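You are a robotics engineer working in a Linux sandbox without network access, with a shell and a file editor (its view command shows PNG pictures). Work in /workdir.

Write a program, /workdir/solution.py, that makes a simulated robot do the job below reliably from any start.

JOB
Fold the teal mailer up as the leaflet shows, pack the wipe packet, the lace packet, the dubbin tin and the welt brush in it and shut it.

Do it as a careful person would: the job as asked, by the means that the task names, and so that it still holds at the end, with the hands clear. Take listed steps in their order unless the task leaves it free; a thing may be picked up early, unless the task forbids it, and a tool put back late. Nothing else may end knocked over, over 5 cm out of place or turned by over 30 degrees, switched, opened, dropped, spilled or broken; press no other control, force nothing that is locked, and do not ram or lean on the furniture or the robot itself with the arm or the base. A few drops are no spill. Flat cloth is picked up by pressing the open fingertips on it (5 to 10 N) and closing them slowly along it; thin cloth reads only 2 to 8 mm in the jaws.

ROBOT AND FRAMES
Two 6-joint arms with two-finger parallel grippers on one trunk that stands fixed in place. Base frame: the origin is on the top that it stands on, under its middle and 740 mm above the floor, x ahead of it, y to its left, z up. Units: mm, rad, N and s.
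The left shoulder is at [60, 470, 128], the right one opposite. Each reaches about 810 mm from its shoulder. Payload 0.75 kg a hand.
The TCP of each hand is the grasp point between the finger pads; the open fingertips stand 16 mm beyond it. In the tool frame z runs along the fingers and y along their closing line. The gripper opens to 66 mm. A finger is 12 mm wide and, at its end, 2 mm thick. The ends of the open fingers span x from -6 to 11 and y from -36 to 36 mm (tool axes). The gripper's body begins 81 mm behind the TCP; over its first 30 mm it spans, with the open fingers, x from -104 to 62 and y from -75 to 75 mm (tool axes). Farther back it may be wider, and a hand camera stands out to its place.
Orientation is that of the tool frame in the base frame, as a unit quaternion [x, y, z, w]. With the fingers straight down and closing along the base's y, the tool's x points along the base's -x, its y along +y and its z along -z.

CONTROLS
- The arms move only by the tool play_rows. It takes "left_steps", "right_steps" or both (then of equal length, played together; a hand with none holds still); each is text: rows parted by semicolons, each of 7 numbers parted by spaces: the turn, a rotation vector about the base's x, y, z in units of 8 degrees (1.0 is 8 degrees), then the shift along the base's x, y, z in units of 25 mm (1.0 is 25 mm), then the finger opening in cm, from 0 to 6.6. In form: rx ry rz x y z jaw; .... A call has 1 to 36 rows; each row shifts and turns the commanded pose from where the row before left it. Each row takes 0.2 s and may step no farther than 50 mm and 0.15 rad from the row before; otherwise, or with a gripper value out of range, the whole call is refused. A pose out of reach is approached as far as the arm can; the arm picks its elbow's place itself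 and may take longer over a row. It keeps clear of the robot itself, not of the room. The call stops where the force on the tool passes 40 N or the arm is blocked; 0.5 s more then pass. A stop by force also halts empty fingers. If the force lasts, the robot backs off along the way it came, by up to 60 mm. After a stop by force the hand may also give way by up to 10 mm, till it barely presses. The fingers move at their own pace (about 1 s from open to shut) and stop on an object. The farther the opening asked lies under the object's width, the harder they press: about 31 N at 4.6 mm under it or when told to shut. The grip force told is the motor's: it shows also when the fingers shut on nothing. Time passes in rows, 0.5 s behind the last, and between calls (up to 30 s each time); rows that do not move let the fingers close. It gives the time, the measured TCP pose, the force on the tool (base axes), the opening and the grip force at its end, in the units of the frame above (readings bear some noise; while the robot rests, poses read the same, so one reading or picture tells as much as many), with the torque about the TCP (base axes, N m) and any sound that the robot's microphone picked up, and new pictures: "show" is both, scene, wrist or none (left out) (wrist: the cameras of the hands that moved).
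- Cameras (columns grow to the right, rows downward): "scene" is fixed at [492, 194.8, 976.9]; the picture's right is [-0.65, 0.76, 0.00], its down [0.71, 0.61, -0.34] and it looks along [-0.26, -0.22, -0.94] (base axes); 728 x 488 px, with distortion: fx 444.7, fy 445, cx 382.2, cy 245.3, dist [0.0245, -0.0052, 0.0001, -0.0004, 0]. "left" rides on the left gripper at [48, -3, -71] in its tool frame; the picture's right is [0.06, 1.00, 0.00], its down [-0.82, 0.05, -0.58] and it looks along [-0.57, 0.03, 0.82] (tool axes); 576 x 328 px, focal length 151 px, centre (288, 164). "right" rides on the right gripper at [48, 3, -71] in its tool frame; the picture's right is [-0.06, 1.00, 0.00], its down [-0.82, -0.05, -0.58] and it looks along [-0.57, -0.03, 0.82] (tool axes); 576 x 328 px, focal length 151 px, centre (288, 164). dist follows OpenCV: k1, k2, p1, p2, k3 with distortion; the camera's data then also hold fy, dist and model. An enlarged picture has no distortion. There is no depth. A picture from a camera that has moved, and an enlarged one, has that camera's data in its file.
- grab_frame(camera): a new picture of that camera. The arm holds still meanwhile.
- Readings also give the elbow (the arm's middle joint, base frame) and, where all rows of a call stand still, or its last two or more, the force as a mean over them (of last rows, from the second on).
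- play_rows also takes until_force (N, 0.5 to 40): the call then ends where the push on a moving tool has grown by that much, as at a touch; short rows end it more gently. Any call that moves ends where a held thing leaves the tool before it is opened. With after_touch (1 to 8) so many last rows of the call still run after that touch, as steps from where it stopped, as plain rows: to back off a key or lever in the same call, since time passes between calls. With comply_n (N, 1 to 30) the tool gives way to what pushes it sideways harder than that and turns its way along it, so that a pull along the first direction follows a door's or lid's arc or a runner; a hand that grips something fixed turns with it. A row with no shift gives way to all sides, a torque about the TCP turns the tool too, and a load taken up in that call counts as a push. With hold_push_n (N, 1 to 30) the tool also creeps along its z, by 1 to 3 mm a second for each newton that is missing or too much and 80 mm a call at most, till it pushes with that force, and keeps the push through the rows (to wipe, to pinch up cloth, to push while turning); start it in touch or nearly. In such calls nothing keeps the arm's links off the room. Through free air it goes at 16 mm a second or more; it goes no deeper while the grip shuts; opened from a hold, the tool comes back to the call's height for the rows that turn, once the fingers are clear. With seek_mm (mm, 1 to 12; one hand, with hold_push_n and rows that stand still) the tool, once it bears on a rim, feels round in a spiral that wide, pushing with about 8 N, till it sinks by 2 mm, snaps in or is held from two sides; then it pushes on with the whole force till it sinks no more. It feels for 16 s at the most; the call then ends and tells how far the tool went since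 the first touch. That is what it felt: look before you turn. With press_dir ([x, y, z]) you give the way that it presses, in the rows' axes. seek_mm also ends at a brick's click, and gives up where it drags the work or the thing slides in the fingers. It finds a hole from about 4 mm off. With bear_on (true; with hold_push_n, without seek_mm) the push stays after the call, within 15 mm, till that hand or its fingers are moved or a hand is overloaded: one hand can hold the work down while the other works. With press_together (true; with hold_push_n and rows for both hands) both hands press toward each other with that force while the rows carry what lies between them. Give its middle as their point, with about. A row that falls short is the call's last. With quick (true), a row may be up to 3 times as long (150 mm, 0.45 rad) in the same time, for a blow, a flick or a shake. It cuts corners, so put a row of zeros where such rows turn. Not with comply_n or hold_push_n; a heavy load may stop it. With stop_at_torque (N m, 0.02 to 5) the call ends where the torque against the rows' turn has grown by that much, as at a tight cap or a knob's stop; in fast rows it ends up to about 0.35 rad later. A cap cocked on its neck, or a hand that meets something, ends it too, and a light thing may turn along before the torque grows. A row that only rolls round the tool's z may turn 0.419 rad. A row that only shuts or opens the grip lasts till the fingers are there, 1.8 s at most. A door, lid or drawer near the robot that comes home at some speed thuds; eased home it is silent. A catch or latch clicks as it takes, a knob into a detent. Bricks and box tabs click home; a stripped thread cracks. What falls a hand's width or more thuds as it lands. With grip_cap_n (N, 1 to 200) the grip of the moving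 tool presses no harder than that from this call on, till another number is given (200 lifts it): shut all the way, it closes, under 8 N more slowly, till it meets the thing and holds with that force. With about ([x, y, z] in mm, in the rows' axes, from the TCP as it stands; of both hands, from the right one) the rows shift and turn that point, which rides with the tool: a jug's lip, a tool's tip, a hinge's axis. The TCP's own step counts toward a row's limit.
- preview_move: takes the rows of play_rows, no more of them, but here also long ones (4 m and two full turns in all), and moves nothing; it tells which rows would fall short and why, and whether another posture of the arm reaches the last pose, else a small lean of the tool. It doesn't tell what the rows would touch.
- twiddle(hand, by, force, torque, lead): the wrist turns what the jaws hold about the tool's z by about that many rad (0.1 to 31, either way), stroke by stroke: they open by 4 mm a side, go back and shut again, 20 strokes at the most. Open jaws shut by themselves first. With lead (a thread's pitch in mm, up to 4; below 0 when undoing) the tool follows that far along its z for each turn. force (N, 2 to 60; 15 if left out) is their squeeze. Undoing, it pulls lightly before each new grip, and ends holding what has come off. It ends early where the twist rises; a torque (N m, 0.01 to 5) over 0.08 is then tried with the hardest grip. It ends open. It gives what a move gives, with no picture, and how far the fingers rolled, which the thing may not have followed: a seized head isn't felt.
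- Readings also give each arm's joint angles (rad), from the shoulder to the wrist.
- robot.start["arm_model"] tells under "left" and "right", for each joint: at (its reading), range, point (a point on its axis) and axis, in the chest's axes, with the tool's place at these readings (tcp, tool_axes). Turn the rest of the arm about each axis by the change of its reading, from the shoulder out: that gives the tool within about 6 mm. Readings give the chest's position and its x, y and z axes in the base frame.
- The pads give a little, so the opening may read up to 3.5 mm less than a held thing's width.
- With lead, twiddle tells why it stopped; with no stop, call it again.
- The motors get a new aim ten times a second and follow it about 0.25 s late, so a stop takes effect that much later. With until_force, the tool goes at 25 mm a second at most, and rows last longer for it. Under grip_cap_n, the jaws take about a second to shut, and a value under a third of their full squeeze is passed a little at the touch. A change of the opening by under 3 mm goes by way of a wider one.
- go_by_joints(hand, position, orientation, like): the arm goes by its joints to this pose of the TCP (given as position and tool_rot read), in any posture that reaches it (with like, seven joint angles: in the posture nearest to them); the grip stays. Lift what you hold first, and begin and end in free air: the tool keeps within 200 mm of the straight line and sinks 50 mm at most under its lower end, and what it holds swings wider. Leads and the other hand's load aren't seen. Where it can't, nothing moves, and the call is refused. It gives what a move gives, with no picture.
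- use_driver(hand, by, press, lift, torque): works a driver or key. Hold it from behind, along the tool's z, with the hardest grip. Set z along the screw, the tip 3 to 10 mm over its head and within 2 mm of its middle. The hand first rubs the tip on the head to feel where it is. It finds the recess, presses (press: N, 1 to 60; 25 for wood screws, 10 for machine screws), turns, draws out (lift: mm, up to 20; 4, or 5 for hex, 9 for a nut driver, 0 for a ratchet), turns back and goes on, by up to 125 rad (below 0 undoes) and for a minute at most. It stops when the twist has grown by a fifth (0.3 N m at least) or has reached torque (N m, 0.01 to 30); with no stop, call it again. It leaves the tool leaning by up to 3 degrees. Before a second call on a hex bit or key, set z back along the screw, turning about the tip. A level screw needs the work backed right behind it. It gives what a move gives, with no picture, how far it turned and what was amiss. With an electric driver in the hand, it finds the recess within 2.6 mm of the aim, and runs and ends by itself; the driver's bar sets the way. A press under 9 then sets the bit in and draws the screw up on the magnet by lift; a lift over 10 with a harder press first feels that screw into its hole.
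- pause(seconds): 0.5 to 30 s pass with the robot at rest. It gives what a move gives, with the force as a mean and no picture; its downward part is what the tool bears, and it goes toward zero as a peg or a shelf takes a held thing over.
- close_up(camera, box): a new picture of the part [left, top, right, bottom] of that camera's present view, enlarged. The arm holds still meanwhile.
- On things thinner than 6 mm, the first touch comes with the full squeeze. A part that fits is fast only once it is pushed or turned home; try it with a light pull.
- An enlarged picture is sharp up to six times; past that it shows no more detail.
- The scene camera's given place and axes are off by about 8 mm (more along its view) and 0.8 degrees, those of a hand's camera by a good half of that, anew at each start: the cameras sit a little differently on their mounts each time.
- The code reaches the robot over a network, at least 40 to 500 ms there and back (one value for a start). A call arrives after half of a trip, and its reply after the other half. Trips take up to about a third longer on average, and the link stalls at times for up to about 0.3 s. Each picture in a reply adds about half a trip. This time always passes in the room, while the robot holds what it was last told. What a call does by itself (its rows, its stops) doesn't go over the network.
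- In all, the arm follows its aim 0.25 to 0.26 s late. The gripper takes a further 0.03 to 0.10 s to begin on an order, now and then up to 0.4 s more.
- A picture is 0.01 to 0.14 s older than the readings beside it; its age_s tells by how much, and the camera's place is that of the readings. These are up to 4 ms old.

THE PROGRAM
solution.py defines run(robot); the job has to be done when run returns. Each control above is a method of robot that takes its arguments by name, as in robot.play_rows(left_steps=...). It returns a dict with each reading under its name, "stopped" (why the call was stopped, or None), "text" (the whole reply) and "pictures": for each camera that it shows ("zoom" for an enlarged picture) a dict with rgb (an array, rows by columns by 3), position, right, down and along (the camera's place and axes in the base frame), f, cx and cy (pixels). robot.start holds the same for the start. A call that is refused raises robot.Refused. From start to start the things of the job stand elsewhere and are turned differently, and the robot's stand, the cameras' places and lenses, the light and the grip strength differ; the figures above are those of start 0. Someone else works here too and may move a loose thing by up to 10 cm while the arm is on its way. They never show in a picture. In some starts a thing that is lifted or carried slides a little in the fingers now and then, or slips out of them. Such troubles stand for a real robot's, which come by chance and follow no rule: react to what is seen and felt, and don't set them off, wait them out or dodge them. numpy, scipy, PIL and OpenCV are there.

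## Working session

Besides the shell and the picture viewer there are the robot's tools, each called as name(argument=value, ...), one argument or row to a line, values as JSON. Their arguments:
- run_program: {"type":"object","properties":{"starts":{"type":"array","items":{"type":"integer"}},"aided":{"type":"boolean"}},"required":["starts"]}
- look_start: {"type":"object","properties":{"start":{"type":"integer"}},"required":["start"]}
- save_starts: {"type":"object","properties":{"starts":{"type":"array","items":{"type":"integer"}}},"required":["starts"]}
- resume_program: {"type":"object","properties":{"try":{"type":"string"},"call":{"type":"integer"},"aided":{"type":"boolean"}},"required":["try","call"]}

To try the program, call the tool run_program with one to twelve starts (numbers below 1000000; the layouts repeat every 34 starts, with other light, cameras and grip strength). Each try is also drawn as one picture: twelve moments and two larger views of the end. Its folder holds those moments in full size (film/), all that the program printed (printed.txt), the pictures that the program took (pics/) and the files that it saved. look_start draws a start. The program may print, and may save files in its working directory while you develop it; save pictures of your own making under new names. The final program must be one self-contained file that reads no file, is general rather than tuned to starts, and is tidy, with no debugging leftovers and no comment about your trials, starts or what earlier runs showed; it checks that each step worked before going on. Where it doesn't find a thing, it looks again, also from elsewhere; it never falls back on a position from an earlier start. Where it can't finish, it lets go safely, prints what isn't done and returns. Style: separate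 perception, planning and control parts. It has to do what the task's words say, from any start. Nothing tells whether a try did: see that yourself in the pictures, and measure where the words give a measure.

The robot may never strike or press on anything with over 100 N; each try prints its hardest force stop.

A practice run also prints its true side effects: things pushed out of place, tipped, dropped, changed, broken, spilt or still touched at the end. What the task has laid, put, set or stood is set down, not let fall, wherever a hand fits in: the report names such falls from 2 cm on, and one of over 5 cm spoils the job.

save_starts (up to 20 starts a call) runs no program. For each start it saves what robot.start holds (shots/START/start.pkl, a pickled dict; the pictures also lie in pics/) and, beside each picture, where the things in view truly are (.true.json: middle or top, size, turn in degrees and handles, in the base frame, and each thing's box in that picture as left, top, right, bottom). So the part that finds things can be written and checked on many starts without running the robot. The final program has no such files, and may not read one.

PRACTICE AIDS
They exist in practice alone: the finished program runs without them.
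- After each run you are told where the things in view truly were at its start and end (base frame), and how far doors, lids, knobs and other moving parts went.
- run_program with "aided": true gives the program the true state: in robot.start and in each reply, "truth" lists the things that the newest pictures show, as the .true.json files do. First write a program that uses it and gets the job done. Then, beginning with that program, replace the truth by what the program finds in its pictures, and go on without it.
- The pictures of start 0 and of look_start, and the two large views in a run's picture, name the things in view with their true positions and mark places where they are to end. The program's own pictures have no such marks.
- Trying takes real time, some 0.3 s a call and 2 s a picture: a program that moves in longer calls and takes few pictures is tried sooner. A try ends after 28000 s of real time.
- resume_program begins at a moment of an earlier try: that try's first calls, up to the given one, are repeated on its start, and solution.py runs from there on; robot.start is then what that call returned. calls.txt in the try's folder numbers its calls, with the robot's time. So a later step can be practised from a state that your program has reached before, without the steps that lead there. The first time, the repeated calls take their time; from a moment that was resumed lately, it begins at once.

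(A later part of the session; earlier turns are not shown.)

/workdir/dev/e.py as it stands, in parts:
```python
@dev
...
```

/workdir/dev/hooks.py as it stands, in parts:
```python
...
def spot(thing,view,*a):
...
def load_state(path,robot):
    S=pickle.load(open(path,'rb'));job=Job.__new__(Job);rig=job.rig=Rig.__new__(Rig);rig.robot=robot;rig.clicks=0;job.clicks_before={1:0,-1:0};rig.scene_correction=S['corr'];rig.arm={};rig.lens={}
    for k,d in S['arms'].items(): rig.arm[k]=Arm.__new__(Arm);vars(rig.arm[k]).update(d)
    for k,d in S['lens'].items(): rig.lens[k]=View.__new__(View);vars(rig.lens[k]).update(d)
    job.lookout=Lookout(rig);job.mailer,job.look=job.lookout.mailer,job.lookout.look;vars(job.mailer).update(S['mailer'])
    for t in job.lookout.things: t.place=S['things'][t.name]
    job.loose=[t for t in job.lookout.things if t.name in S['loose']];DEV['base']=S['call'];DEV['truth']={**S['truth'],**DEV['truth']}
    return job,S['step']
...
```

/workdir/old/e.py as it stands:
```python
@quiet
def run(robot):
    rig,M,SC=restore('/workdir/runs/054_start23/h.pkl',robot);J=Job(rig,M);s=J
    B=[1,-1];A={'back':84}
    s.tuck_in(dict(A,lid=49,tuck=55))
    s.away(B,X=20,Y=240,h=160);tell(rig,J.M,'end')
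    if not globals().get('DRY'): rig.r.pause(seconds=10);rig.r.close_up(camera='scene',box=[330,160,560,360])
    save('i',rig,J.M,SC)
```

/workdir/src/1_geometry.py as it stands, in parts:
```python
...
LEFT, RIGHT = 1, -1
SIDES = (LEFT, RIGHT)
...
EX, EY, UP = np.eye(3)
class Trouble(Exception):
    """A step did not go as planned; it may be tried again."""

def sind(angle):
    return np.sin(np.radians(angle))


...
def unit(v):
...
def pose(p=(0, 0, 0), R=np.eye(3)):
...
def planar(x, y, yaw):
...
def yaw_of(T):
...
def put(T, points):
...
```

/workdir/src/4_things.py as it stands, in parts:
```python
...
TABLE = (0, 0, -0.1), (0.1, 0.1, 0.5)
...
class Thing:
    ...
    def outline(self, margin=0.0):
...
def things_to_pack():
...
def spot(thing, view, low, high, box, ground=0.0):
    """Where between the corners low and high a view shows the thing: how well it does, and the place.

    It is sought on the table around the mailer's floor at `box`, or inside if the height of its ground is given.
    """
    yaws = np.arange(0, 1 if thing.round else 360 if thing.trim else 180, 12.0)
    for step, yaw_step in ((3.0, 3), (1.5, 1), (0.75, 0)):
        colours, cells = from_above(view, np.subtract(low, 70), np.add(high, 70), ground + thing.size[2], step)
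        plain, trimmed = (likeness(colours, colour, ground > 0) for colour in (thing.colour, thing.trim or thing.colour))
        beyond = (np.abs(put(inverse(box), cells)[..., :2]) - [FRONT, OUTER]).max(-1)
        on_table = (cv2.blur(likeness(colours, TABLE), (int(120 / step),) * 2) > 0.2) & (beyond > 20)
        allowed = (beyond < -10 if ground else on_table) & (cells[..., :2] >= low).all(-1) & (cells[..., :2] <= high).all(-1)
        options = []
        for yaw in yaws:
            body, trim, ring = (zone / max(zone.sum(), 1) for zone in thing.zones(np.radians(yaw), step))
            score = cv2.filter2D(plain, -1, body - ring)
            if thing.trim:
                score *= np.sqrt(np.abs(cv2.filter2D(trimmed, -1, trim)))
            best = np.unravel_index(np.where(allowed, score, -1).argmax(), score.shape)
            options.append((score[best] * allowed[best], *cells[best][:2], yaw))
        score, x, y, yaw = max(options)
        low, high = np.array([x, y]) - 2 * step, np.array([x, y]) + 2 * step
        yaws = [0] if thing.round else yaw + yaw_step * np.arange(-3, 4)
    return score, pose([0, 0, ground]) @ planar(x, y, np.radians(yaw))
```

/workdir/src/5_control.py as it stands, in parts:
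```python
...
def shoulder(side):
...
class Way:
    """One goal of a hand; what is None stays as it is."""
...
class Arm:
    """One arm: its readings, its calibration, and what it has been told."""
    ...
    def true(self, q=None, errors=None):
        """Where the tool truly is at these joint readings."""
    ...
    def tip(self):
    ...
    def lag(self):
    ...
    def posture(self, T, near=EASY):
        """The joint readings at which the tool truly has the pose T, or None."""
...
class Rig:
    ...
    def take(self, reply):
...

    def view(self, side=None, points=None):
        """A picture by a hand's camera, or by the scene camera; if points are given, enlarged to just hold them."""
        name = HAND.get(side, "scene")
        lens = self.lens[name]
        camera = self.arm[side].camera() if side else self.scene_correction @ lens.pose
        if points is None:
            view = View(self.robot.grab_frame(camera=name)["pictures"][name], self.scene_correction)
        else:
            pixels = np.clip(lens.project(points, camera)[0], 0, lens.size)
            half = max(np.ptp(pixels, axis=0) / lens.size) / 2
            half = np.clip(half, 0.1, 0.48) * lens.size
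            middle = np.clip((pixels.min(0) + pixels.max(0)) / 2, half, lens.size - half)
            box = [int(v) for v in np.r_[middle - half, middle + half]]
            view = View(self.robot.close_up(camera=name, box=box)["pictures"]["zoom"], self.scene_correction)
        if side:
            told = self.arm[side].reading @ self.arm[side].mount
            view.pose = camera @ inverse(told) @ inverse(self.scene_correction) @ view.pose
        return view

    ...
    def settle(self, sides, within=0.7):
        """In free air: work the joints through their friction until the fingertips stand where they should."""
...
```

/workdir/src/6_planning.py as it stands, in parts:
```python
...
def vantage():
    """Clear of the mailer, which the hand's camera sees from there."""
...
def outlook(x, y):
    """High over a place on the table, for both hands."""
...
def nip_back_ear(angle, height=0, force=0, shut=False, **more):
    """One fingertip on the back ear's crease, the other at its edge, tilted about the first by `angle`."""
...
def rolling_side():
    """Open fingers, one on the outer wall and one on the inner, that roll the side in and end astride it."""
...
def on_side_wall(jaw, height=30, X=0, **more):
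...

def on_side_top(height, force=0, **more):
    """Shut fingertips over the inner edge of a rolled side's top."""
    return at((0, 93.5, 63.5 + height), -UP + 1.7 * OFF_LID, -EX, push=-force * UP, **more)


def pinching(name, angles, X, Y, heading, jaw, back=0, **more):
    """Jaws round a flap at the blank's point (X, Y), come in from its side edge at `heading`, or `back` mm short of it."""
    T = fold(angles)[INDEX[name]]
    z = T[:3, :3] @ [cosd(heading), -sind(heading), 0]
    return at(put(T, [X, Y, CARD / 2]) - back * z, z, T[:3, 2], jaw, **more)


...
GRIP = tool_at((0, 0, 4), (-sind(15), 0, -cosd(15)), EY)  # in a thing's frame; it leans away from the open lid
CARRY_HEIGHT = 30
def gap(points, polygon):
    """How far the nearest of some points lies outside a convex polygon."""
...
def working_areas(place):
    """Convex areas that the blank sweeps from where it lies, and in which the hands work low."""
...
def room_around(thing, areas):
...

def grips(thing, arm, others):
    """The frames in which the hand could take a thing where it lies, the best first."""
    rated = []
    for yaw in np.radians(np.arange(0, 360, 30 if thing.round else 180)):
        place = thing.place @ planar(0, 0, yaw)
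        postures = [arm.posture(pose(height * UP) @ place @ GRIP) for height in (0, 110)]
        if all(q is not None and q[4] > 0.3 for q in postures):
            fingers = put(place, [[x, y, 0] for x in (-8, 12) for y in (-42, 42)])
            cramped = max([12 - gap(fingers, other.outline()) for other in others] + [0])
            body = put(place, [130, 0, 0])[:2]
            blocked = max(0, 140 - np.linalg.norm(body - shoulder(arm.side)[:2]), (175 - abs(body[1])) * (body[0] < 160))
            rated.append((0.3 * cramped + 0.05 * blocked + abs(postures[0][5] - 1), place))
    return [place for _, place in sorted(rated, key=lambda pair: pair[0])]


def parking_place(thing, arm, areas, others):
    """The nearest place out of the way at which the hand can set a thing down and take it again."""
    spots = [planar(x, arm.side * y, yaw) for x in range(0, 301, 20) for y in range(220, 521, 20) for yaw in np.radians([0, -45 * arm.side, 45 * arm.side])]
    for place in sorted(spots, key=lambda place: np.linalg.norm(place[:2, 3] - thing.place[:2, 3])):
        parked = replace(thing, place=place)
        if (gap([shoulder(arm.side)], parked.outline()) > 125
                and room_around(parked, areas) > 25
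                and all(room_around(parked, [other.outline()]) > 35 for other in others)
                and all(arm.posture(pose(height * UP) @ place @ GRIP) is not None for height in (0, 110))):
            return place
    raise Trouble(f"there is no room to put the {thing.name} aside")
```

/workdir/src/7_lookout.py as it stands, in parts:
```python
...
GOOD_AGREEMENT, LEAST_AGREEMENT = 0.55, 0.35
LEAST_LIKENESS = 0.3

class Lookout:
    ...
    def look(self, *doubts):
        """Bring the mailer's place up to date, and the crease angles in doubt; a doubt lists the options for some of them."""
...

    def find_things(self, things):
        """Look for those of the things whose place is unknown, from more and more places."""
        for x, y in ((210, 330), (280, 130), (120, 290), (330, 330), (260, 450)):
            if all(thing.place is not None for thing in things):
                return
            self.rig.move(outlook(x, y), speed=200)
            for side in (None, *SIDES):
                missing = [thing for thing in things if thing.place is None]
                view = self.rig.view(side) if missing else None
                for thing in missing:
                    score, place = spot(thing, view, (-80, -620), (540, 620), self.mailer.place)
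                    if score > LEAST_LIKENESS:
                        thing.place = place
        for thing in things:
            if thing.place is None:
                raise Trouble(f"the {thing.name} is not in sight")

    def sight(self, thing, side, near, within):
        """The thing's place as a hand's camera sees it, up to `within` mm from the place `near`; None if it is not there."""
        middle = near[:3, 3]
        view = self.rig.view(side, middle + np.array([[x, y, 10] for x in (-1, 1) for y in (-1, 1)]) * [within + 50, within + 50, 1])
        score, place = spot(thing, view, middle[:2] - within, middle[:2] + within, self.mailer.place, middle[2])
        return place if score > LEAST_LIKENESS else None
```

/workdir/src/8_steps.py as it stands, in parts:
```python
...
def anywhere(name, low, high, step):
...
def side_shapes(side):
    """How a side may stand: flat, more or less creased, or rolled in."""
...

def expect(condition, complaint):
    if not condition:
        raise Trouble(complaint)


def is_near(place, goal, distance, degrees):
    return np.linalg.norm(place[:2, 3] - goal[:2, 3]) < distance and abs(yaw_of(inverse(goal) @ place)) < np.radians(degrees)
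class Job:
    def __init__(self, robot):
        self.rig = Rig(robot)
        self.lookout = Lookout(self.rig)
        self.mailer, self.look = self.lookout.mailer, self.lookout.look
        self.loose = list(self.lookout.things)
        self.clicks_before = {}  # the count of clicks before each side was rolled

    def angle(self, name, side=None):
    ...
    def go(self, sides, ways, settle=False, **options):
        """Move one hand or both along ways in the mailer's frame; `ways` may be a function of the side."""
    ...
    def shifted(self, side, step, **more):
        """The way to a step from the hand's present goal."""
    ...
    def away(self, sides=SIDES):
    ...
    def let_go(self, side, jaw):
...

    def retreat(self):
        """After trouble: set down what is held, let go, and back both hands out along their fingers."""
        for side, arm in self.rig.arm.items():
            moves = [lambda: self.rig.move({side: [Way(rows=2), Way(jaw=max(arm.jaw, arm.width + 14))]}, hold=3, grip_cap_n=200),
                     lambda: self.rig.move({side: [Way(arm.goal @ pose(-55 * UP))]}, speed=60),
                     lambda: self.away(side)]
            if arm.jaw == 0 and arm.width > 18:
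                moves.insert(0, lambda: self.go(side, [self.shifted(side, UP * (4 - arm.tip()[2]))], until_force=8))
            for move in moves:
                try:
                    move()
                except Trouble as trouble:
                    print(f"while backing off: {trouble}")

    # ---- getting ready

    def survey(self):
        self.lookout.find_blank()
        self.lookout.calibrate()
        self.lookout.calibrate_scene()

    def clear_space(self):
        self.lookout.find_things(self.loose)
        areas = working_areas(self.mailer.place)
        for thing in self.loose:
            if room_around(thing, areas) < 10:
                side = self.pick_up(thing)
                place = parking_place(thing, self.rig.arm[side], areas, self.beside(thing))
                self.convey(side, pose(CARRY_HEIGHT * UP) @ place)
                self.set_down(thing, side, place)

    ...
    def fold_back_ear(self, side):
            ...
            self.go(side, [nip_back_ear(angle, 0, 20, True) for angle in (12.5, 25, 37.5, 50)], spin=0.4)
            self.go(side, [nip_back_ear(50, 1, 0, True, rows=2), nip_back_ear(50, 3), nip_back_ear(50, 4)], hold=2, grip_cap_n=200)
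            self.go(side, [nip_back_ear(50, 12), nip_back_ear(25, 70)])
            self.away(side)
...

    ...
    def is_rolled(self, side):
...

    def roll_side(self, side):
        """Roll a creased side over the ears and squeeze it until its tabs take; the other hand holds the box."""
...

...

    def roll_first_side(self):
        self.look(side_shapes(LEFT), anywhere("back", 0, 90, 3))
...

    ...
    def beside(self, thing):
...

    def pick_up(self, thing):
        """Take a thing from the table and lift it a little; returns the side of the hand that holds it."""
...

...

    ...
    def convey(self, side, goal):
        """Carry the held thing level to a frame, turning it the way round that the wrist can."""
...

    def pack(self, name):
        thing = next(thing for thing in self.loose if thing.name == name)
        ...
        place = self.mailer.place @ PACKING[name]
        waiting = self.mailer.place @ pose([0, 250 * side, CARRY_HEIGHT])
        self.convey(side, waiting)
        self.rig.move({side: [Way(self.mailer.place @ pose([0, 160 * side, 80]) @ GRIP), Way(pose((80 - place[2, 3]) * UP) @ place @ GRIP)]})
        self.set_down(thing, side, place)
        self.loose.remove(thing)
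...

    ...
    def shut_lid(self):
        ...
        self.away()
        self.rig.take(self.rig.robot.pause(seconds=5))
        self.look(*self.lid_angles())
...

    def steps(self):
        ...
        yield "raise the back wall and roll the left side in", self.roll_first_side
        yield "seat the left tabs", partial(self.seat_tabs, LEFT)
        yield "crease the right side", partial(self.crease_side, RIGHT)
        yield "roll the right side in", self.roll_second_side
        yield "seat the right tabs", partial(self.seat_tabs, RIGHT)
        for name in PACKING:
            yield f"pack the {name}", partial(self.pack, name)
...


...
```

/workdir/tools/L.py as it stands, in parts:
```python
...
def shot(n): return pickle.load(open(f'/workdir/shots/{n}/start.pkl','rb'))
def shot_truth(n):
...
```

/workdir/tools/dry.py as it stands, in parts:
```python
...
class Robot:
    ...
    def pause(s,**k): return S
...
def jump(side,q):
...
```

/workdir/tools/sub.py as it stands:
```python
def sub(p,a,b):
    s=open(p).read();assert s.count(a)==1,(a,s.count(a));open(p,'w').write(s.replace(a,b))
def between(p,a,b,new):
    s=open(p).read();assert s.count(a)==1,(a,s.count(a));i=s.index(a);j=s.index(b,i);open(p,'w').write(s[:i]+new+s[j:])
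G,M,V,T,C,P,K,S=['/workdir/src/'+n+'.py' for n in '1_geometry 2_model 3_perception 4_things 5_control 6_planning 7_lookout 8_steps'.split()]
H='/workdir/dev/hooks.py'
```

```bash
cd /workdir/tools && cat > a.py <<'E'
from sub import *
# ---- planning
between(P,'def on_side_top(','def pinching(','')
between(P,'def grips(thing','def parking_place(','''def polar(place, side):
    """A frame's distance and bearing from an arm's foot, and how far its X is turned from that bearing."""
    x, y = place[:2, 3] - shoulder(side)[:2]
    bearing = np.arctan2(y, x)
    return np.array([np.hypot(x, y), bearing, yaw_of(planar(0, 0, -bearing) @ place)])


def from_polar(side, distance, bearing, turned):
    return planar(*shoulder(side)[:2], bearing) @ planar(distance, 0, turned)


def can_take(place, arm):
    """Whether the hand reaches a thing in this frame and keeps clear of the arm's foot, which it does best leaning outward."""
    distance, _, turned = polar(place, arm.side)
    postures = (arm.posture(pose(height * UP) @ place @ GRIP) for height in (0, 110))
    return distance > 132 + 41 * abs(turned) and all(q is not None and q[4] > 0.3 for q in postures)


def grips(thing, arm, others):
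    """The frames in which the hand could take a thing where it lies, the best first."""

    def awkwardness(place):
        fingers = put(place, [[x, y, 0] for x in (-8, 12) for y in (-42, 42)])
        cramped = max([12 - gap(fingers, other.outline()) for other in others] + [0])
        x, y, _ = put(place, [130, 0, 0])
        near_mast = max(0, 175 - abs(y)) * (x < 160)
        return 0.3 * cramped + 0.05 * near_mast + abs(polar(place, arm.side)[2] - 0.5 * arm.side)

    places = [thing.place @ planar(0, 0, yaw) for yaw in np.radians(np.arange(0, 360, 15 if thing.round else 180))]
    return sorted((place for place in places if can_take(place, arm)), key=awkwardness)


def over(place, height, jaw=None, **more):
    return Way(pose(height * UP) @ place @ GRIP, jaw, **more)


def facing_outward(place, side, farther=0):
    distance, bearing, _ = polar(place, side)
    return from_polar(side, distance + farther, bearing, 0)


def drawing_out(thing, side):
    """Fingertips onto the top of a thing that lies too near to the arm's foot, and the way outward with it."""
    start, end = (pose((thing.size[2] - 3) * UP) @ facing_outward(thing.place, side, farther) for farther in (-4, 70))
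    press = -7 * UP
    return ([over(start, 8, 24)],
            [over(start, 0, speed=25), over(start, 0, push=press, rows=3), over(end, 0, push=press, speed=50), over(end, 0, rows=4), over(end, 30)])


def carrying(start, goal, side):
    """The way round the arm's foot from one frame to another, low over the table."""
    return [over(from_polar(side, *point), CARRY_HEIGHT) for point in np.linspace(polar(start, side), polar(goal, side), 5)[1:]]


''')
sub(P,'''        if (gap([shoulder(arm.side)], parked.outline()) > 125
                and room_around(parked, areas) > 25
                and all(room_around(parked, [other.outline()]) > 35 for other in others)
                and all(arm.posture(pose(height * UP) @ place @ GRIP) is not None for height in (0, 110))):
            return place''','''        if (room_around(parked, areas) > 25
                and all(room_around(parked, [other.outline()]) > 35 for other in others)
                and can_take(place, arm) and can_take(pose(10 * unit(shoulder(arm.side) - place[:3, 3])) @ place, arm)):
            return place''')
# ---- lookout
sub(K,'LEAST_LIKENESS = 0.3','GOOD_LIKENESS, LEAST_LIKENESS = 0.5, 0.3')
between(K,'    def find_things(','    def sight(','''    def find_things(self, things):
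        """Look for those of the things whose place is unknown, from more and more places until each is clearly seen."""
        likeness = {thing.name: LEAST_LIKENESS for thing in things if thing.place is None}
        for x, y in ((210, 330), (280, 130), (120, 270), (330, 330), (280, 450)):
            sought = [thing for thing in things if likeness.get(thing.name, 1) < GOOD_LIKENESS]
            if sought:
                self.rig.move(outlook(x, y), speed=200)
                for view, thing in product([self.rig.view(side) for side in (None, *SIDES)], sought):
                    score, place = spot(thing, view, (-110, -620), (540, 620), self.mailer.place)
                    if score > likeness[thing.name]:
                        likeness[thing.name], thing.place = score, place
        for thing in things:
            expect(thing.place is not None, f"the {thing.name} is not in sight")

''')
sub(T,'''        on_table = (cv2.blur(likeness(colours, TABLE), (int(120 / step),) * 2) > 0.2) & (beyond > 20)
''','''        behind_mast = (cells[..., 0] < -40) & (np.abs(cells[..., 1]) < 200)
        on_table = (cv2.blur(likeness(colours, TABLE), (int(120 / step),) * 2) > 0.2) & (beyond > 20) & ~behind_mast
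''')
sub(S,'''def expect(condition, complaint):
    if not condition:
        raise Trouble(complaint)


''','')
sub(G,'''def sind(angle):''','''def expect(condition, complaint):
    if not condition:
        raise Trouble(complaint)


def sind(angle):''')
# ---- steps
sub(S,'''        self.clicks_before = {}  # the count of clicks before each side was rolled
''','')
between(S,'    def retreat(self):','    # ---- getting ready','''    # ---- after trouble

    def lower_load(self, side):
        arm = self.rig.arm[side]
        if arm.jaw == 0 and arm.width > 20:
            self.go(side, [self.shifted(side, UP * (4 - arm.tip()[2]))], until_force=8)

    def release(self, side):
        arm = self.rig.arm[side]
        self.go(side, [Way(rows=2), Way(jaw=max(arm.jaw, arm.width + 14))], hold=3)

    def back_out(self, side):
        self.rig.move({side: [Way(self.rig.arm[side].goal @ pose(-45 * UP))]}, speed=60, grip_cap_n=200)

    def swing_up(self, side):
        """Lift the whole arm by its shoulder, which it can in any posture, and take it away."""
        arm = self.rig.arm[side]
        rise = np.clip(130 - arm.tip()[2], 0, 120) / max(polar(arm.true(), side)[0], 250)
        self.rig.jump(side, arm.q - rise * np.eye(6)[1])
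        self.go(side, [vantage()], speed=200)

    def retreat(self):
        for side, move in product(SIDES, (self.lower_load, self.release, self.back_out, self.swing_up)):
            try:
                move(side)
            except Trouble as trouble:
                print(f"while backing off: {trouble}")

''')
sub(S,'''                self.convey(side, pose(CARRY_HEIGHT * UP) @ place)
''','''                self.rig.move({side: carrying(thing.place, place, side)})
''')
sub(S,'''nip_back_ear(50, 4)], hold=2, grip_cap_n=200)
            self.go(side, [nip_back_ear(50, 12), nip_back_ear(25, 70)])''','''nip_back_ear(50, 4)], hold=4)
            self.go(side, [nip_back_ear(50, 12), nip_back_ear(25, 70)], grip_cap_n=200)''')
between(S,'    def roll_side(self, side):','    def roll_first_side(','''    def squeeze_side(self, side):
        """Squeeze the inner wall down beside the outer one; friction holds it back until the jaws have opened again."""
        for _ in range(8):
            self.go(side, [on_side_wall(22, 20)], speed=40, hold=2)
            self.go(side, [on_side_wall(0, 20)], hold=4)
            if self.rig.arm[side].width < 10.5:
                return
        raise Trouble("the inner wall did not come down")

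    def seat_tabs(self, side, clicks):
        """Bear down on the squeezed side, whose inner wall creeps down, until this many clicks have been heard."""
        self.go(side, [on_side_wall(0, 20, push=-18 * UP, rows=3)])
        for _ in range(8):
            if self.rig.clicks < clicks:
                self.rig.wait(3)
        self.go(side, [on_side_wall(0, 20, rows=2)])

    def roll_side(self, side):
        """Roll a creased side over the ears until both its tabs take; the other hand holds the box."""
        clicks = self.rig.clicks + 2
        ready, roll = rolling_side()
        self.go(side, ready, settle=True)
        self.go(side, roll, speed=50, grip_cap_n=200)
        for _ in range(3):
            if self.rig.clicks < clicks:
                self.squeeze_side(side)
                self.seat_tabs(side, clicks)
        expect(self.rig.clicks >= clicks, "the tabs did not click")
        self.go(side, [on_side_wall(26, 20)], hold=2)
        self.go(side, [on_side_wall(26, 90)])
        self.let_go(-side, 26)
        self.away()
        self.look(side_shapes(side), anywhere("back", 40, 94, 3))
        expect(self.is_rolled(side), "the side sprang open")

''')
between(S,'    def pick_up(self, thing):','    def pack(self, name):','''    def hover(self, thing, side, frame):
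        """Bring the open hand over a frame near the thing, and see from there just where the thing lies."""
        arm = self.rig.arm[side]
        thing.place = None
        self.go(side, [self.shifted(side, UP * max(1, 120 - arm.tip()[2]))])
        self.rig.move({side: [over(frame, 110, 66, swing=True), over(frame, 40)]})
        self.rig.settle([side])
        thing.place = self.lookout.sight(thing, side, frame, 110)
        expect(thing.place is not None, f"the {thing.name} is not where it was")

    def approach(self, thing, side):
        """Get over a thing, drawing it away from the arm's foot if need be; returns the frame to take it in."""
        arm = self.rig.arm[side]
        for _ in range(6):
            frame = (grips(thing, arm, self.beside(thing)) or [facing_outward(thing.place, side)])[0]
            self.hover(thing, side, frame)
            options = grips(thing, arm, [])
            for seen in options:
                if is_near(seen, frame, 20, 9):
                    return seen
            if not options and is_near(facing_outward(thing.place, side), frame, 20, 9):
                expect(polar(frame, side)[0] < 300, f"the {thing.name} is out of reach")
                ready, draw = drawing_out(thing, side)
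                self.rig.move({side: ready})
                self.rig.settle([side])
                self.rig.move({side: draw})
                thing.place = self.lookout.sight(thing, side, thing.place, 110)
                expect(thing.place is not None, f"the {thing.name} is not where it was drawn to")
        raise Trouble(f"the {thing.name} does not keep its place")

    def pick_up(self, thing):
        """Take a thing from the table and lift it a little; returns the side of the hand that holds it."""
        self.lookout.find_things([thing])
        side = LEFT if thing.place[1, 3] > 0 else RIGHT
        arm, opening = self.rig.arm[side], min(66, thing.size[1] + 24)
        thing.place = self.approach(thing, side)
        self.rig.move({side: [over(thing.place, 24, opening)]})
        self.rig.settle([side])
        self.rig.move({side: [over(thing.place, 0)]}, speed=50)
        expect(arm.lag()[2] > -6, f"the fingers came down on the {thing.name}")
        self.rig.move({side: [Way(jaw=0)]}, hold=3, grip_cap_n=200)
        expect(-6 < arm.width - thing.size[1] < 3, f"the fingers missed the {thing.name}")
        self.rig.move({side: [over(thing.place, CARRY_HEIGHT)]}, speed=80)
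        return side

    def set_down(self, thing, side, place):
        expect(self.rig.arm[side].width > thing.size[1] - 6, f"the {thing.name} slipped out")
        self.rig.move({side: [over(place, 8)]}, speed=60)
        self.rig.settle([side], 1.5)
        self.rig.move({side: [over(place, -1.5, speed=30), Way(jaw=min(66, thing.size[1] + 9))]}, hold=3)
        self.rig.move({side: [over(place, 40), over(place, 75, 66)]}, speed=80)
        thing.place = self.lookout.sight(thing, side, place, 20)
        expect(thing.place is not None, f"the {thing.name} does not lie where it was put")

''')
sub(S,'''        waiting = self.mailer.place @ pose([0, 250 * side, CARRY_HEIGHT])
        self.convey(side, waiting)
        self.rig.move({side: [Way(self.mailer.place @ pose([0, 160 * side, 80]) @ GRIP), Way(pose((80 - place[2, 3]) * UP) @ place @ GRIP)]})
''','''        far, near = (self.mailer.place @ planar(0, Y * side, 0) for Y in (250, 160))
        self.rig.move({side: carrying(thing.place, far, side) + [over(near, 80), over(place, 80 - place[2, 3])]})
''')
sub(S,'''        yield "seat the left tabs", partial(self.seat_tabs, LEFT)
''','')
sub(S,'''        yield "seat the right tabs", partial(self.seat_tabs, RIGHT)
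''','')
sub(S,'self.rig.take(self.rig.robot.pause(seconds=5))','self.rig.wait(5)')
sub(C,'''    def view(self, side=None''','''    def wait(self, seconds):
        self.take(self.robot.pause(seconds=seconds))

    def view(self, side=None''')
sub(H,'job.clicks_before={1:0,-1:0};','')
E
python3 a.py && sed -i 's/likeness = {thing.name/scores = {thing.name/; s/likeness.get(thing.name/scores.get(thing.name/; s/score > likeness\[thing.name\]/score > scores[thing.name]/; s/likeness\[thing.name\], thing.place/scores[thing.name], thing.place/' ../src/7_lookout.py && cat > a.py <<'E'
from L import *
for n in range(34):
    S=shot(n);T=shot_truth(n);arms={s:Arm(s,S) for s in SIDES}
    P0=lambda t,o=0:planar(*t['centre'][:2],np.radians(t['yaw']+o))
    things=things_to_pack()
    for t in things: t.place=P0(T[t.name])
    areas=working_areas(P0(T['teal mailer'],-90));out=[]
    for t in things:
        side=LEFT if t.place[1,3]>0 else RIGHT;arm=arms[side];others=[o for o in things if o is not t]
        g=grips(t,arm,others);s=''
        if not g: s+=f'DRAW {t.name[:4]} {t.place[:2,3].round()} d{polar(t.place,side)[0]:.0f} '
        if room_around(t,areas)<10:
            p=parking_place(t,arm,areas,others);s+=f'{t.name[:4]} {t.place[:2,3].round()}->{p[:2,3].round()} {np.degrees(yaw_of(p)):.0f}';t.place=p
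        if s: out.append(s)
    print(n,*out,sep=' | ')
E
python3 a.py
```

```text
0 | DRAW wipe [172. 371.] d149  | lace [269. 247.]->[280. 320.] 0
1 | lace [312. 249.]->[300. 320.] 0
2 | DRAW lace [230. 488.] d171  | dubb [ 295. -185.]->[ 300. -340.] 0 | welt [  23. -152.]->[  20. -260.] 0
3 | welt [ 201. -234.]->[ 200. -320.] 0
4 | wipe [125. 261.]->[120. 280.] 0 | lace [288. 295.]->[280. 320.] 0
5 | DRAW wipe [ 84. 317.] d155  | dubb [ 230. -284.]->[ 220. -340.] 0 | welt [  54. -146.]->[  60. -260.] 0
6 | dubb [  73. -241.]->[  80. -280.] 45
7 | wipe [164. 317.]->[160. 340.] -45 | DRAW lace [ -9. 354.] d135  | dubb [ 207. -215.]->[ 140. -300.] 45 | welt [ 366. -156.]->[ 300. -320.] 0
8 | DRAW wipe [ 59. 326.] d144  | lace [202. 250.]->[200. 320.] 0 | welt [ 239. -285.]->[ 240. -320.] 0
9 | lace [339. 236.]->[300. 320.] 0
10 | DRAW welt [ 164. -341.] d166 
11 | wipe [164. 296.]->[180. 320.] 0 | dubb [ 258. -305.]->[ 260. -340.] 0 | DRAW welt [  63. -318.] d152 
12 | DRAW lace [ 78. 279.] d192 
13 | lace [298. 244.]->[300. 320.] 0 | welt [ 132. -252.]->[ 100. -260.] 0
14 | lace [161. 282.]->[180. 320.] 0
15
16 | DRAW wipe [160. 342.] d162  | DRAW lace [214. 489.] d155  | dubb [ 289. -224.]->[ 280. -340.] 0 | welt [  97. -250.]->[ 100. -260.] 0
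17 | dubb [ 162. -173.]->[ 180. -340.] 0
18 | wipe [277. 293.]->[280. 320.] 0 | DRAW lace [131. 318.] d168  | dubb [   6. -180.]->[   0. -280.] 45
19 | lace [184. 219.]->[120. 280.] 0 | DRAW welt [ 105. -315.] d161 
20 | wipe [223. 309.]->[220. 320.] 0 | lace [367. 195.]->[300. 380.] -45
21 | lace [108. 263.]->[120. 280.] 0 | welt [ 163. -262.]->[ 120. -280.] 45
22 | DRAW wipe [171. 365.] d153  | lace [ 76. 231.]->[ 80. 300.] -45 | dubb [ 207. -303.]->[ 200. -340.] 0 | welt [ 114. -223.]->[ 100. -260.] 0
23 | DRAW wipe [173. 325.] d184  | lace [ 69. 249.]->[220. 420.] 0 | welt [ 247. -301.]->[ 280. -320.] 0
24 | lace [ 97. 212.]->[120. 280.] 0 | dubb [  69. -231.]->[  60. -280.] 45 | DRAW welt [ 211. -414.] d161 
25 | lace [296. 229.]->[300. 320.] 0
26 | wipe [195. 263.]->[200. 320.] 0 | lace [ 53. 199.]->[ 80. 300.] -45
27 | wipe [ 16. 195.]->[ 80. 300.] -45 | dubb [ 138. -261.]->[ 120. -280.] 0 | welt [ 332. -253.]->[ 300. -320.] 0
28 | DRAW wipe [ 78. 319.] d152  | dubb [ 146. -250.]->[ 120. -280.] 0 | welt [ 398. -198.]->[ 300. -320.] 0
29 | wipe [169. 271.]->[120. 280.] 0 | welt [ 239. -318.]->[ 240. -320.] 0
30 | wipe [193. 244.]->[120. 280.] 0 | dubb [  50. -204.]->[  40. -280.] 45
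31 | DRAW wipe [196. 391.] d157  | dubb [ 240. -291.]->[ 240. -340.] 0 | DRAW welt [ 123. -341.] d144 
32 | wipe [ 29. 184.]->[ 80. 300.] -45 | lace [256. 279.]->[260. 320.] 0
33 | dubb [ 240. -284.]->[ 240. -340.] 0
```

```bash
cd /workdir && printf '@dev\ndef run(robot): whole(robot,tries=3)\n' > dev/e.py && ./mk && python3 -m pyflakes solution.py 2>/dev/null | head; sed -i 's/,11:\[{},{.outer-.:47/,10:[{},{"outer-":47/; s/,12:\[{},{},{.outer-.:90/,11:[{},{},{"outer-":90/; s/^ 18:/ 16:/; s/,19:\[/,17:[/; s/,20:\[/,18:[/; s/i>=13/i>=12/' tools/dry.py && cd tools && python3 dry.py 0 2>&1 | tail -50 | cut -c1-150
```

```text
   squeeze_side:276 l inner+ 0
   seat_tabs:283 l inner+ 0
   squeeze_side:275 l inner+ 0
   squeeze_side:276 l inner+ 0
   seat_tabs:283 l inner+ 0
   roll_side:300 l inner+ 0
   roll_side:301 l inner+ 13
10 crease the right side
   drag:130 l lid 0 tuck 0 wing+ 0
   crease_side:240 r low 34
   crease_side:241 r low 33
   crease_side:243 r lid 10 wing- 7
11 roll the right side in
   roll_side:293 r low 30
   roll_side:294 r low 31 inner- 0
   squeeze_side:275 r inner- 0
   squeeze_side:276 r inner- 0
   seat_tabs:283 r inner- 0
   squeeze_side:275 r inner- 0
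   squeeze_side:276 r inner- 0
   seat_tabs:283 r inner- 0
   squeeze_side:275 r inner- 0
   squeeze_side:276 r inner- 0
   seat_tabs:283 r inner- 0
   roll_side:300 r inner- 0
   roll_side:301 r inner- 13
12 pack the wipe packet
   drag:130 l lid 0 tuck 2 wing+ 0
  !!! the wipe packet does not keep its place
13 pack the lace packet
    put lace packet [166.  30.   3.]
14 pack the dubbin tin
    put dubbin tin [166. -30.  20.]
15 pack the welt brush
   pack:389 r wing- 13
    put welt brush [166.  30.  20.]
16 fold the tuck flap
17 fold the wings in
   fold_wings:431 l+r low 13
   fold_wings:432 l+r gap 2
   fold_wings:433 l+r gap 2
   fold_wings:434 l+r gap 12
   fold_wings:435 l+r gap 23
18 shut the lid
   shut_lid:445 l mast 8 low 31
   shut_lid:446 l mast 11 low 27
   shut_lid:450 r lid 12 tuck 0
   shut_lid:451 r lid 0 tuck 0
   shut_lid:452 r lid 0 tuck 0
   shut_lid:453 l mast 10 low 29
```

run_program(
  starts=[0,7,8,16,30,31,2,3,11,23],
  aided=true,
)

```text
start 0: the program ran to its end; ended at 1155 s after 657 calls; force stops 0; side effects: none; picture: runs/069_start0/film.png
truly, at the start (base frame, mm): teal mailer middle [184.0, -3.0, 2.0], turned 117.0 degrees; wipe packet middle [172.0, 371.0, 9.0], turned -140.0 degrees; teal mailer inside top [180.0, -5.0, 3.0], turned 117.0 degrees; lace packet middle [269.0, 247.0, 9.0], turned -138.0 degrees; dubbin tin middle [244.0, -330.0, 9.0], turned -134.0 degrees; welt brush middle [137.0, -298.0, 10.0], turned -66.0 degrees; teal mailer front wall middle [263.0, 38.0, 2.0], turned to 0.0 degrees (shut 90.0, open 0.0); teal mailer right front ear middle [207.0, 145.0, 2.0], turned to -0.0 degrees (shut 90.0, open 0.0); teal mailer left front ear middle [318.0, -71.0, 2.0], turned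 to -0.0 degrees (shut 90.0, open 0.0); teal mailer left wall top middle [258.0, -148.0, 2.0], turned to 0.0 degrees (shut 90.0, open 0.0); teal mailer left inner wall middle [273.0, -178.0, 2.0], turned to 0.0 degrees (shut 90.0, open 0.0); teal mailer left outer wall middle [243.0, -118.0, 2.0], turned to -0.0 degrees (shut 90.0, open 0.0); teal mailer right outer wall middle [125.0, 112.0, 2.0], turned to -0.0 degrees (shut 90.0, open 0.0); teal mailer left back ear middle [161.0, -151.0, 2.0], turned to 0.0 degrees (shut 90.0, open 0.0); teal mailer right inner wall middle [94.0, 171.0, 2.0], turned to 0.0 degrees (shut 90.0, open 0.0); teal mailer back wall middle [104.0, -44.0, 2.0], turned to -0.0 degrees (shut 90.0, open 0.0)
truly, at the end (base frame, mm): teal mailer middle [176.0, 0.0, 2.0], turned 92.0 degrees; wipe packet middle [173.0, -30.0, 12.0], turned -178.0 degrees; lace packet middle [169.0, 30.0, 12.0], turned -178.0 degrees; teal mailer right lid wing middle [163.0, 88.0, 89.0], turned to 87.5 degrees (shut 90.0, open 0.0); teal mailer left lid wing middle [171.0, -88.0, 89.0], turned to 87.5 degrees (shut 90.0, open 0.0); teal mailer right wall top middle [172.0, 95.0, 63.0], turned to 88.4 degrees (shut 90.0, open 0.0); teal mailer left wall top middle [180.0, -95.0, 63.0], turned to 88.3 degrees (shut 90.0, open 0.0); teal mailer right outer wall middle [172.0, 99.0, 32.0], turned to 89.5 degrees (shut 90.0, open 0.0); teal mailer right front ear middle [207.0, 97.0, 33.0], turned to 89.5 degrees (shut 90.0, open 0.0); teal mailer left outer wall middle [180.0, -98.0, 32.0], turned to 89.5 degrees (shut 90.0, open 0.0); teal mailer right inner wall middle [172.0, 92.0, 33.0], turned to 90.9 degrees (shut 90.0, open 0.0); teal mailer left inner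 wall middle [180.0, -91.0, 33.0], turned to 91.0 degrees (shut 90.0, open 0.0); teal mailer right back ear middle [136.0, 94.0, 33.0], turned to 89.5 degrees (shut 90.0, open 0.0); teal mailer left back ear middle [144.0, -96.0, 33.0], turned to 89.5 degrees (shut 90.0, open 0.0); teal mailer tuck flap middle [217.0, 2.0, 140.0], turned to 55.9 degrees (shut 90.0, open 0.0); teal mailer lid middle [150.0, -1.0, 104.0], turned to 49.7 degrees (shut 90.0, open 0.0)
truly, parts that move: teal mailer front wall turns from 90 (shut) to 0 (open) degrees: 0 at the start, 0 to 161.3 on the way, 85.8 at the end; teal mailer right front ear turns from 90 (shut) to 0 (open) degrees: -0 at the start, -77.9 to 141.2 on the way, 89.5 at the end; teal mailer left front ear turns from 90 (shut) to 0 (open) degrees: -0 at the start, -77.9 to 142.2 on the way, 89.5 at the end; teal mailer left wall top turns from 90 (shut) to 0 (open) degrees: 0 at the start, 0 to 88.4 on the way, 88.3 at the end; teal mailer left inner wall turns from 90 (shut) to 0 (open) degrees: 0 at the start, 0 to 111.2 on the way, 91 at the end; teal mailer left outer wall turns from 90 (shut) to 0 (open) degrees: -0 at the start, -0 to 90.3 on the way, 89.5 at the end; teal mailer right outer wall turns from 90 (shut) to 0 (open) degrees: -0 at the start, -0.1 to 90.4 on the way, 89.5 at the end; teal mailer left back ear turns from 90 (shut) to 0 (open) degrees: 0 at the start, 0 to 93.3 on the way, 89.5 at the end

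start 7: the program ran to its end; ended at 774 s after 552 calls; force stops 1, the hardest at 40 N; side effects: lace packet was let fall 2 cm into its place; picture: runs/069_start7/film.png
truly, at the start (base frame, mm): teal mailer middle [268.0, 94.0, 2.0], turned 85.0 degrees; wipe packet middle [164.0, 317.0, 9.0], turned -22.0 degrees; teal mailer inside top [264.0, 95.0, 3.0], turned 85.0 degrees; lace packet middle [-9.0, 354.0, 9.0], turned 179.0 degrees; dubbin tin middle [207.0, -215.0, 9.0], turned 144.0 degrees; welt brush middle [366.0, -156.0, 10.0], turned -60.0 degrees; teal mailer left outer wall middle [256.0, -34.0, 2.0], turned to -0.0 degrees (shut 90.0, open 0.0); teal mailer left wall top middle [253.0, -68.0, 2.0], turned to 0.0 degrees (shut 90.0, open 0.0); teal mailer left front ear middle [344.0, -35.0, 2.0], turned to -0.0 degrees (shut 90.0, open 0.0); teal mailer left inner wall middle [250.0, -101.0, 2.0], turned to 0.0 degrees (shut 90.0, open 0.0); teal mailer left back ear middle [169.0, -18.0, 2.0], turned to 0.0 degrees (shut 90.0, open 0.0); teal mailer front wall middle [357.0, 86.0, 2.0], turned to 0.0 degrees (shut 90.0, open 0.0); teal mailer right inner wall middle [287.0, 289.0, 2.0], turned to 0.0 degrees (shut 90.0, open 0.0); teal mailer right wall top middle [284.0, 256.0, 2.0], turned to 0.0 degrees (shut 90.0, open 0.0); teal mailer right front ear middle [368.0, 206.0, 2.0], turned to -0.0 degrees (shut 90.0, open 0.0); teal mailer back wall middle [179.0, 103.0, 2.0], turned to -0.0 degrees (shut 90.0, open 0.0)
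truly, at the end (base frame, mm): teal mailer middle [280.0, -85.0, 2.0], turned 72.0 degrees; wipe packet middle [248.0, -109.0, 12.0], turned -18.0 degrees; teal mailer inside top [276.0, -84.0, 3.0], turned 72.0 degrees; lace packet middle [175.0, 24.0, 9.0], turned 2.0 degrees; dubbin tin middle [124.0, -279.0, 9.0], turned 114.0 degrees; welt brush middle [304.0, -320.0, 10.0], turned 0.0 degrees; teal mailer right lid wing middle [276.0, 32.0, 114.0], turned to -1.0 degrees (shut 90.0, open 0.0); teal mailer left lid wing middle [209.0, -177.0, 113.0], turned to 1.0 degrees (shut 90.0, open 0.0); teal mailer right wall top middle [309.0, 6.0, 63.0], turned to 76.4 degrees (shut 90.0, open 0.0); teal mailer left wall top middle [250.0, -175.0, 63.0], turned to 79.3 degrees (shut 90.0, open 0.0); teal mailer right outer wall middle [310.0, 9.0, 32.0], turned to 89.7 degrees (shut 90.0, open 0.0); teal mailer right front ear middle [343.0, -6.0, 33.0], turned to 89.6 degrees (shut 90.0, open 0.0); teal mailer left outer wall middle [249.0, -178.0, 32.0], turned to 89.6 degrees (shut 90.0, open 0.0); teal mailer left front ear middle [284.0, -186.0, 33.0], turned to 89.5 degrees (shut 90.0, open 0.0); teal mailer right inner wall middle [308.0, 2.0, 34.0], turned to 102.7 degrees (shut 90.0, open 0.0); teal mailer left inner wall middle [251.0, -172.0, 34.0], turned to 99.9 degrees (shut 90.0, open 0.0)
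truly, parts that move: teal mailer left outer wall turns from 90 (shut) to 0 (open) degrees: -0 at the start, -0 to 90 on the way, 89.6 at the end; teal mailer left wall top turns from 90 (shut) to 0 (open) degrees: 0 at the start, 0 to 86.4 on the way, 79.3 at the end; teal mailer left front ear turns from 90 (shut) to 0 (open) degrees: -0 at the start, -75.9 to 131.9 on the way, 89.5 at the end; teal mailer left inner wall turns from 90 (shut) to 0 (open) degrees: 0 at the start, 0 to 110.7 on the way, 99.9 at the end; teal mailer left back ear turns from 90 (shut) to 0 (open) degrees: 0 at the start, 0 to 92.7 on the way, 89.9 at the end; teal mailer front wall turns from 90 (shut) to 0 (open) degrees: 0 at the start, 0 to 160.8 on the way, 83.8 at the end; teal mailer right inner wall turns from 90 (shut) to 0 (open) degrees: 0 at the start, 0 to 108.5 on the way, 102.7 at the end; teal mailer right wall top turns from 90 (shut) to 0 (open) degrees: 0 at the start, 0 to 86.9 on the way, 76.4 at the end

start 8: the program ran to its end; ended at 1011 s after 666 calls; force stops 3, the hardest at 48 N; side effects: none; picture: runs/069_start8/film.png
truly, at the start (base frame, mm): teal mailer middle [214.0, -49.0, 2.0], turned 68.0 degrees; wipe packet middle [59.0, 326.0, 9.0], turned 19.0 degrees; teal mailer inside top [211.0, -48.0, 3.0], turned 68.0 degrees; lace packet middle [202.0, 250.0, 9.0], turned 145.0 degrees; dubbin tin middle [236.0, -498.0, 9.0], turned -13.0 degrees; welt brush middle [239.0, -285.0, 10.0], turned -176.0 degrees; teal mailer right front ear middle [342.0, 29.0, 2.0], turned to -0.0 degrees (shut 90.0, open 0.0); teal mailer right wall top middle [276.0, 101.0, 2.0], turned to 0.0 degrees (shut 90.0, open 0.0); teal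 mailer right outer wall middle [263.0, 70.0, 2.0], turned to -0.0 degrees (shut 90.0, open 0.0); teal mailer right inner wall middle [289.0, 132.0, 2.0], turned to 0.0 degrees (shut 90.0, open 0.0); teal mailer front wall middle [297.0, -83.0, 2.0], turned to 0.0 degrees (shut 90.0, open 0.0); teal mailer left front ear middle [250.0, -195.0, 2.0], turned to -0.0 degrees (shut 90.0, open 0.0); teal mailer right back ear middle [179.0, 96.0, 2.0], turned to 0.0 degrees (shut 90.0, open 0.0); teal mailer back wall middle [131.0, -15.0, 2.0], turned to -0.0 degrees (shut 90.0, open 0.0); teal mailer left wall top middle [152.0, -200.0, 2.0], turned to 0.0 degrees (shut 90.0, open 0.0); teal mailer left outer wall middle [165.0, -169.0, 2.0], turned to -0.0 degrees (shut 90.0, open 0.0)
truly, at the end (base frame, mm): teal mailer middle [195.0, 0.0, 2.0], turned 79.0 degrees; wipe packet middle [184.0, -29.0, 12.0], turned -11.0 degrees; lace packet middle [197.0, 29.0, 12.0], turned 170.0 degrees; dubbin tin middle [184.0, -31.0, 29.0], turned 21.0 degrees; welt brush middle [194.0, 28.0, 30.0], turned 170.0 degrees; teal mailer right lid wing middle [202.0, 88.0, 90.0], turned to 87.5 degrees (shut 90.0, open 0.0); teal mailer left lid wing middle [170.0, -85.0, 90.0], turned to 87.4 degrees (shut 90.0, open 0.0); teal mailer right wall top middle [212.0, 94.0, 63.0], turned to 89.0 degrees (shut 90.0, open 0.0); teal mailer left wall top middle [177.0, -94.0, 63.0], turned to 88.8 degrees (shut 90.0, open 0.0); teal mailer right outer wall middle [213.0, 97.0, 32.0], turned to 89.5 degrees (shut 90.0, open 0.0); teal mailer left outer wall middle [176.0, -97.0, 32.0], turned to 89.5 degrees (shut 90.0, open 0.0); teal mailer right back ear middle [177.0, 100.0, 33.0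], turned to 89.5 degrees (shut 90.0, open 0.0); teal mailer right inner wall middle [212.0, 90.0, 33.0], turned to 90.3 degrees (shut 90.0, open 0.0); teal mailer left inner wall middle [178.0, -90.0, 33.0], turned to 90.5 degrees (shut 90.0, open 0.0); teal mailer right front ear middle [246.0, 87.0, 32.0], turned to 89.5 degrees (shut 90.0, open 0.0); teal mailer left back ear middle [142.0, -87.0, 33.0], turned to 89.5 degrees (shut 90.0, open 0.0)
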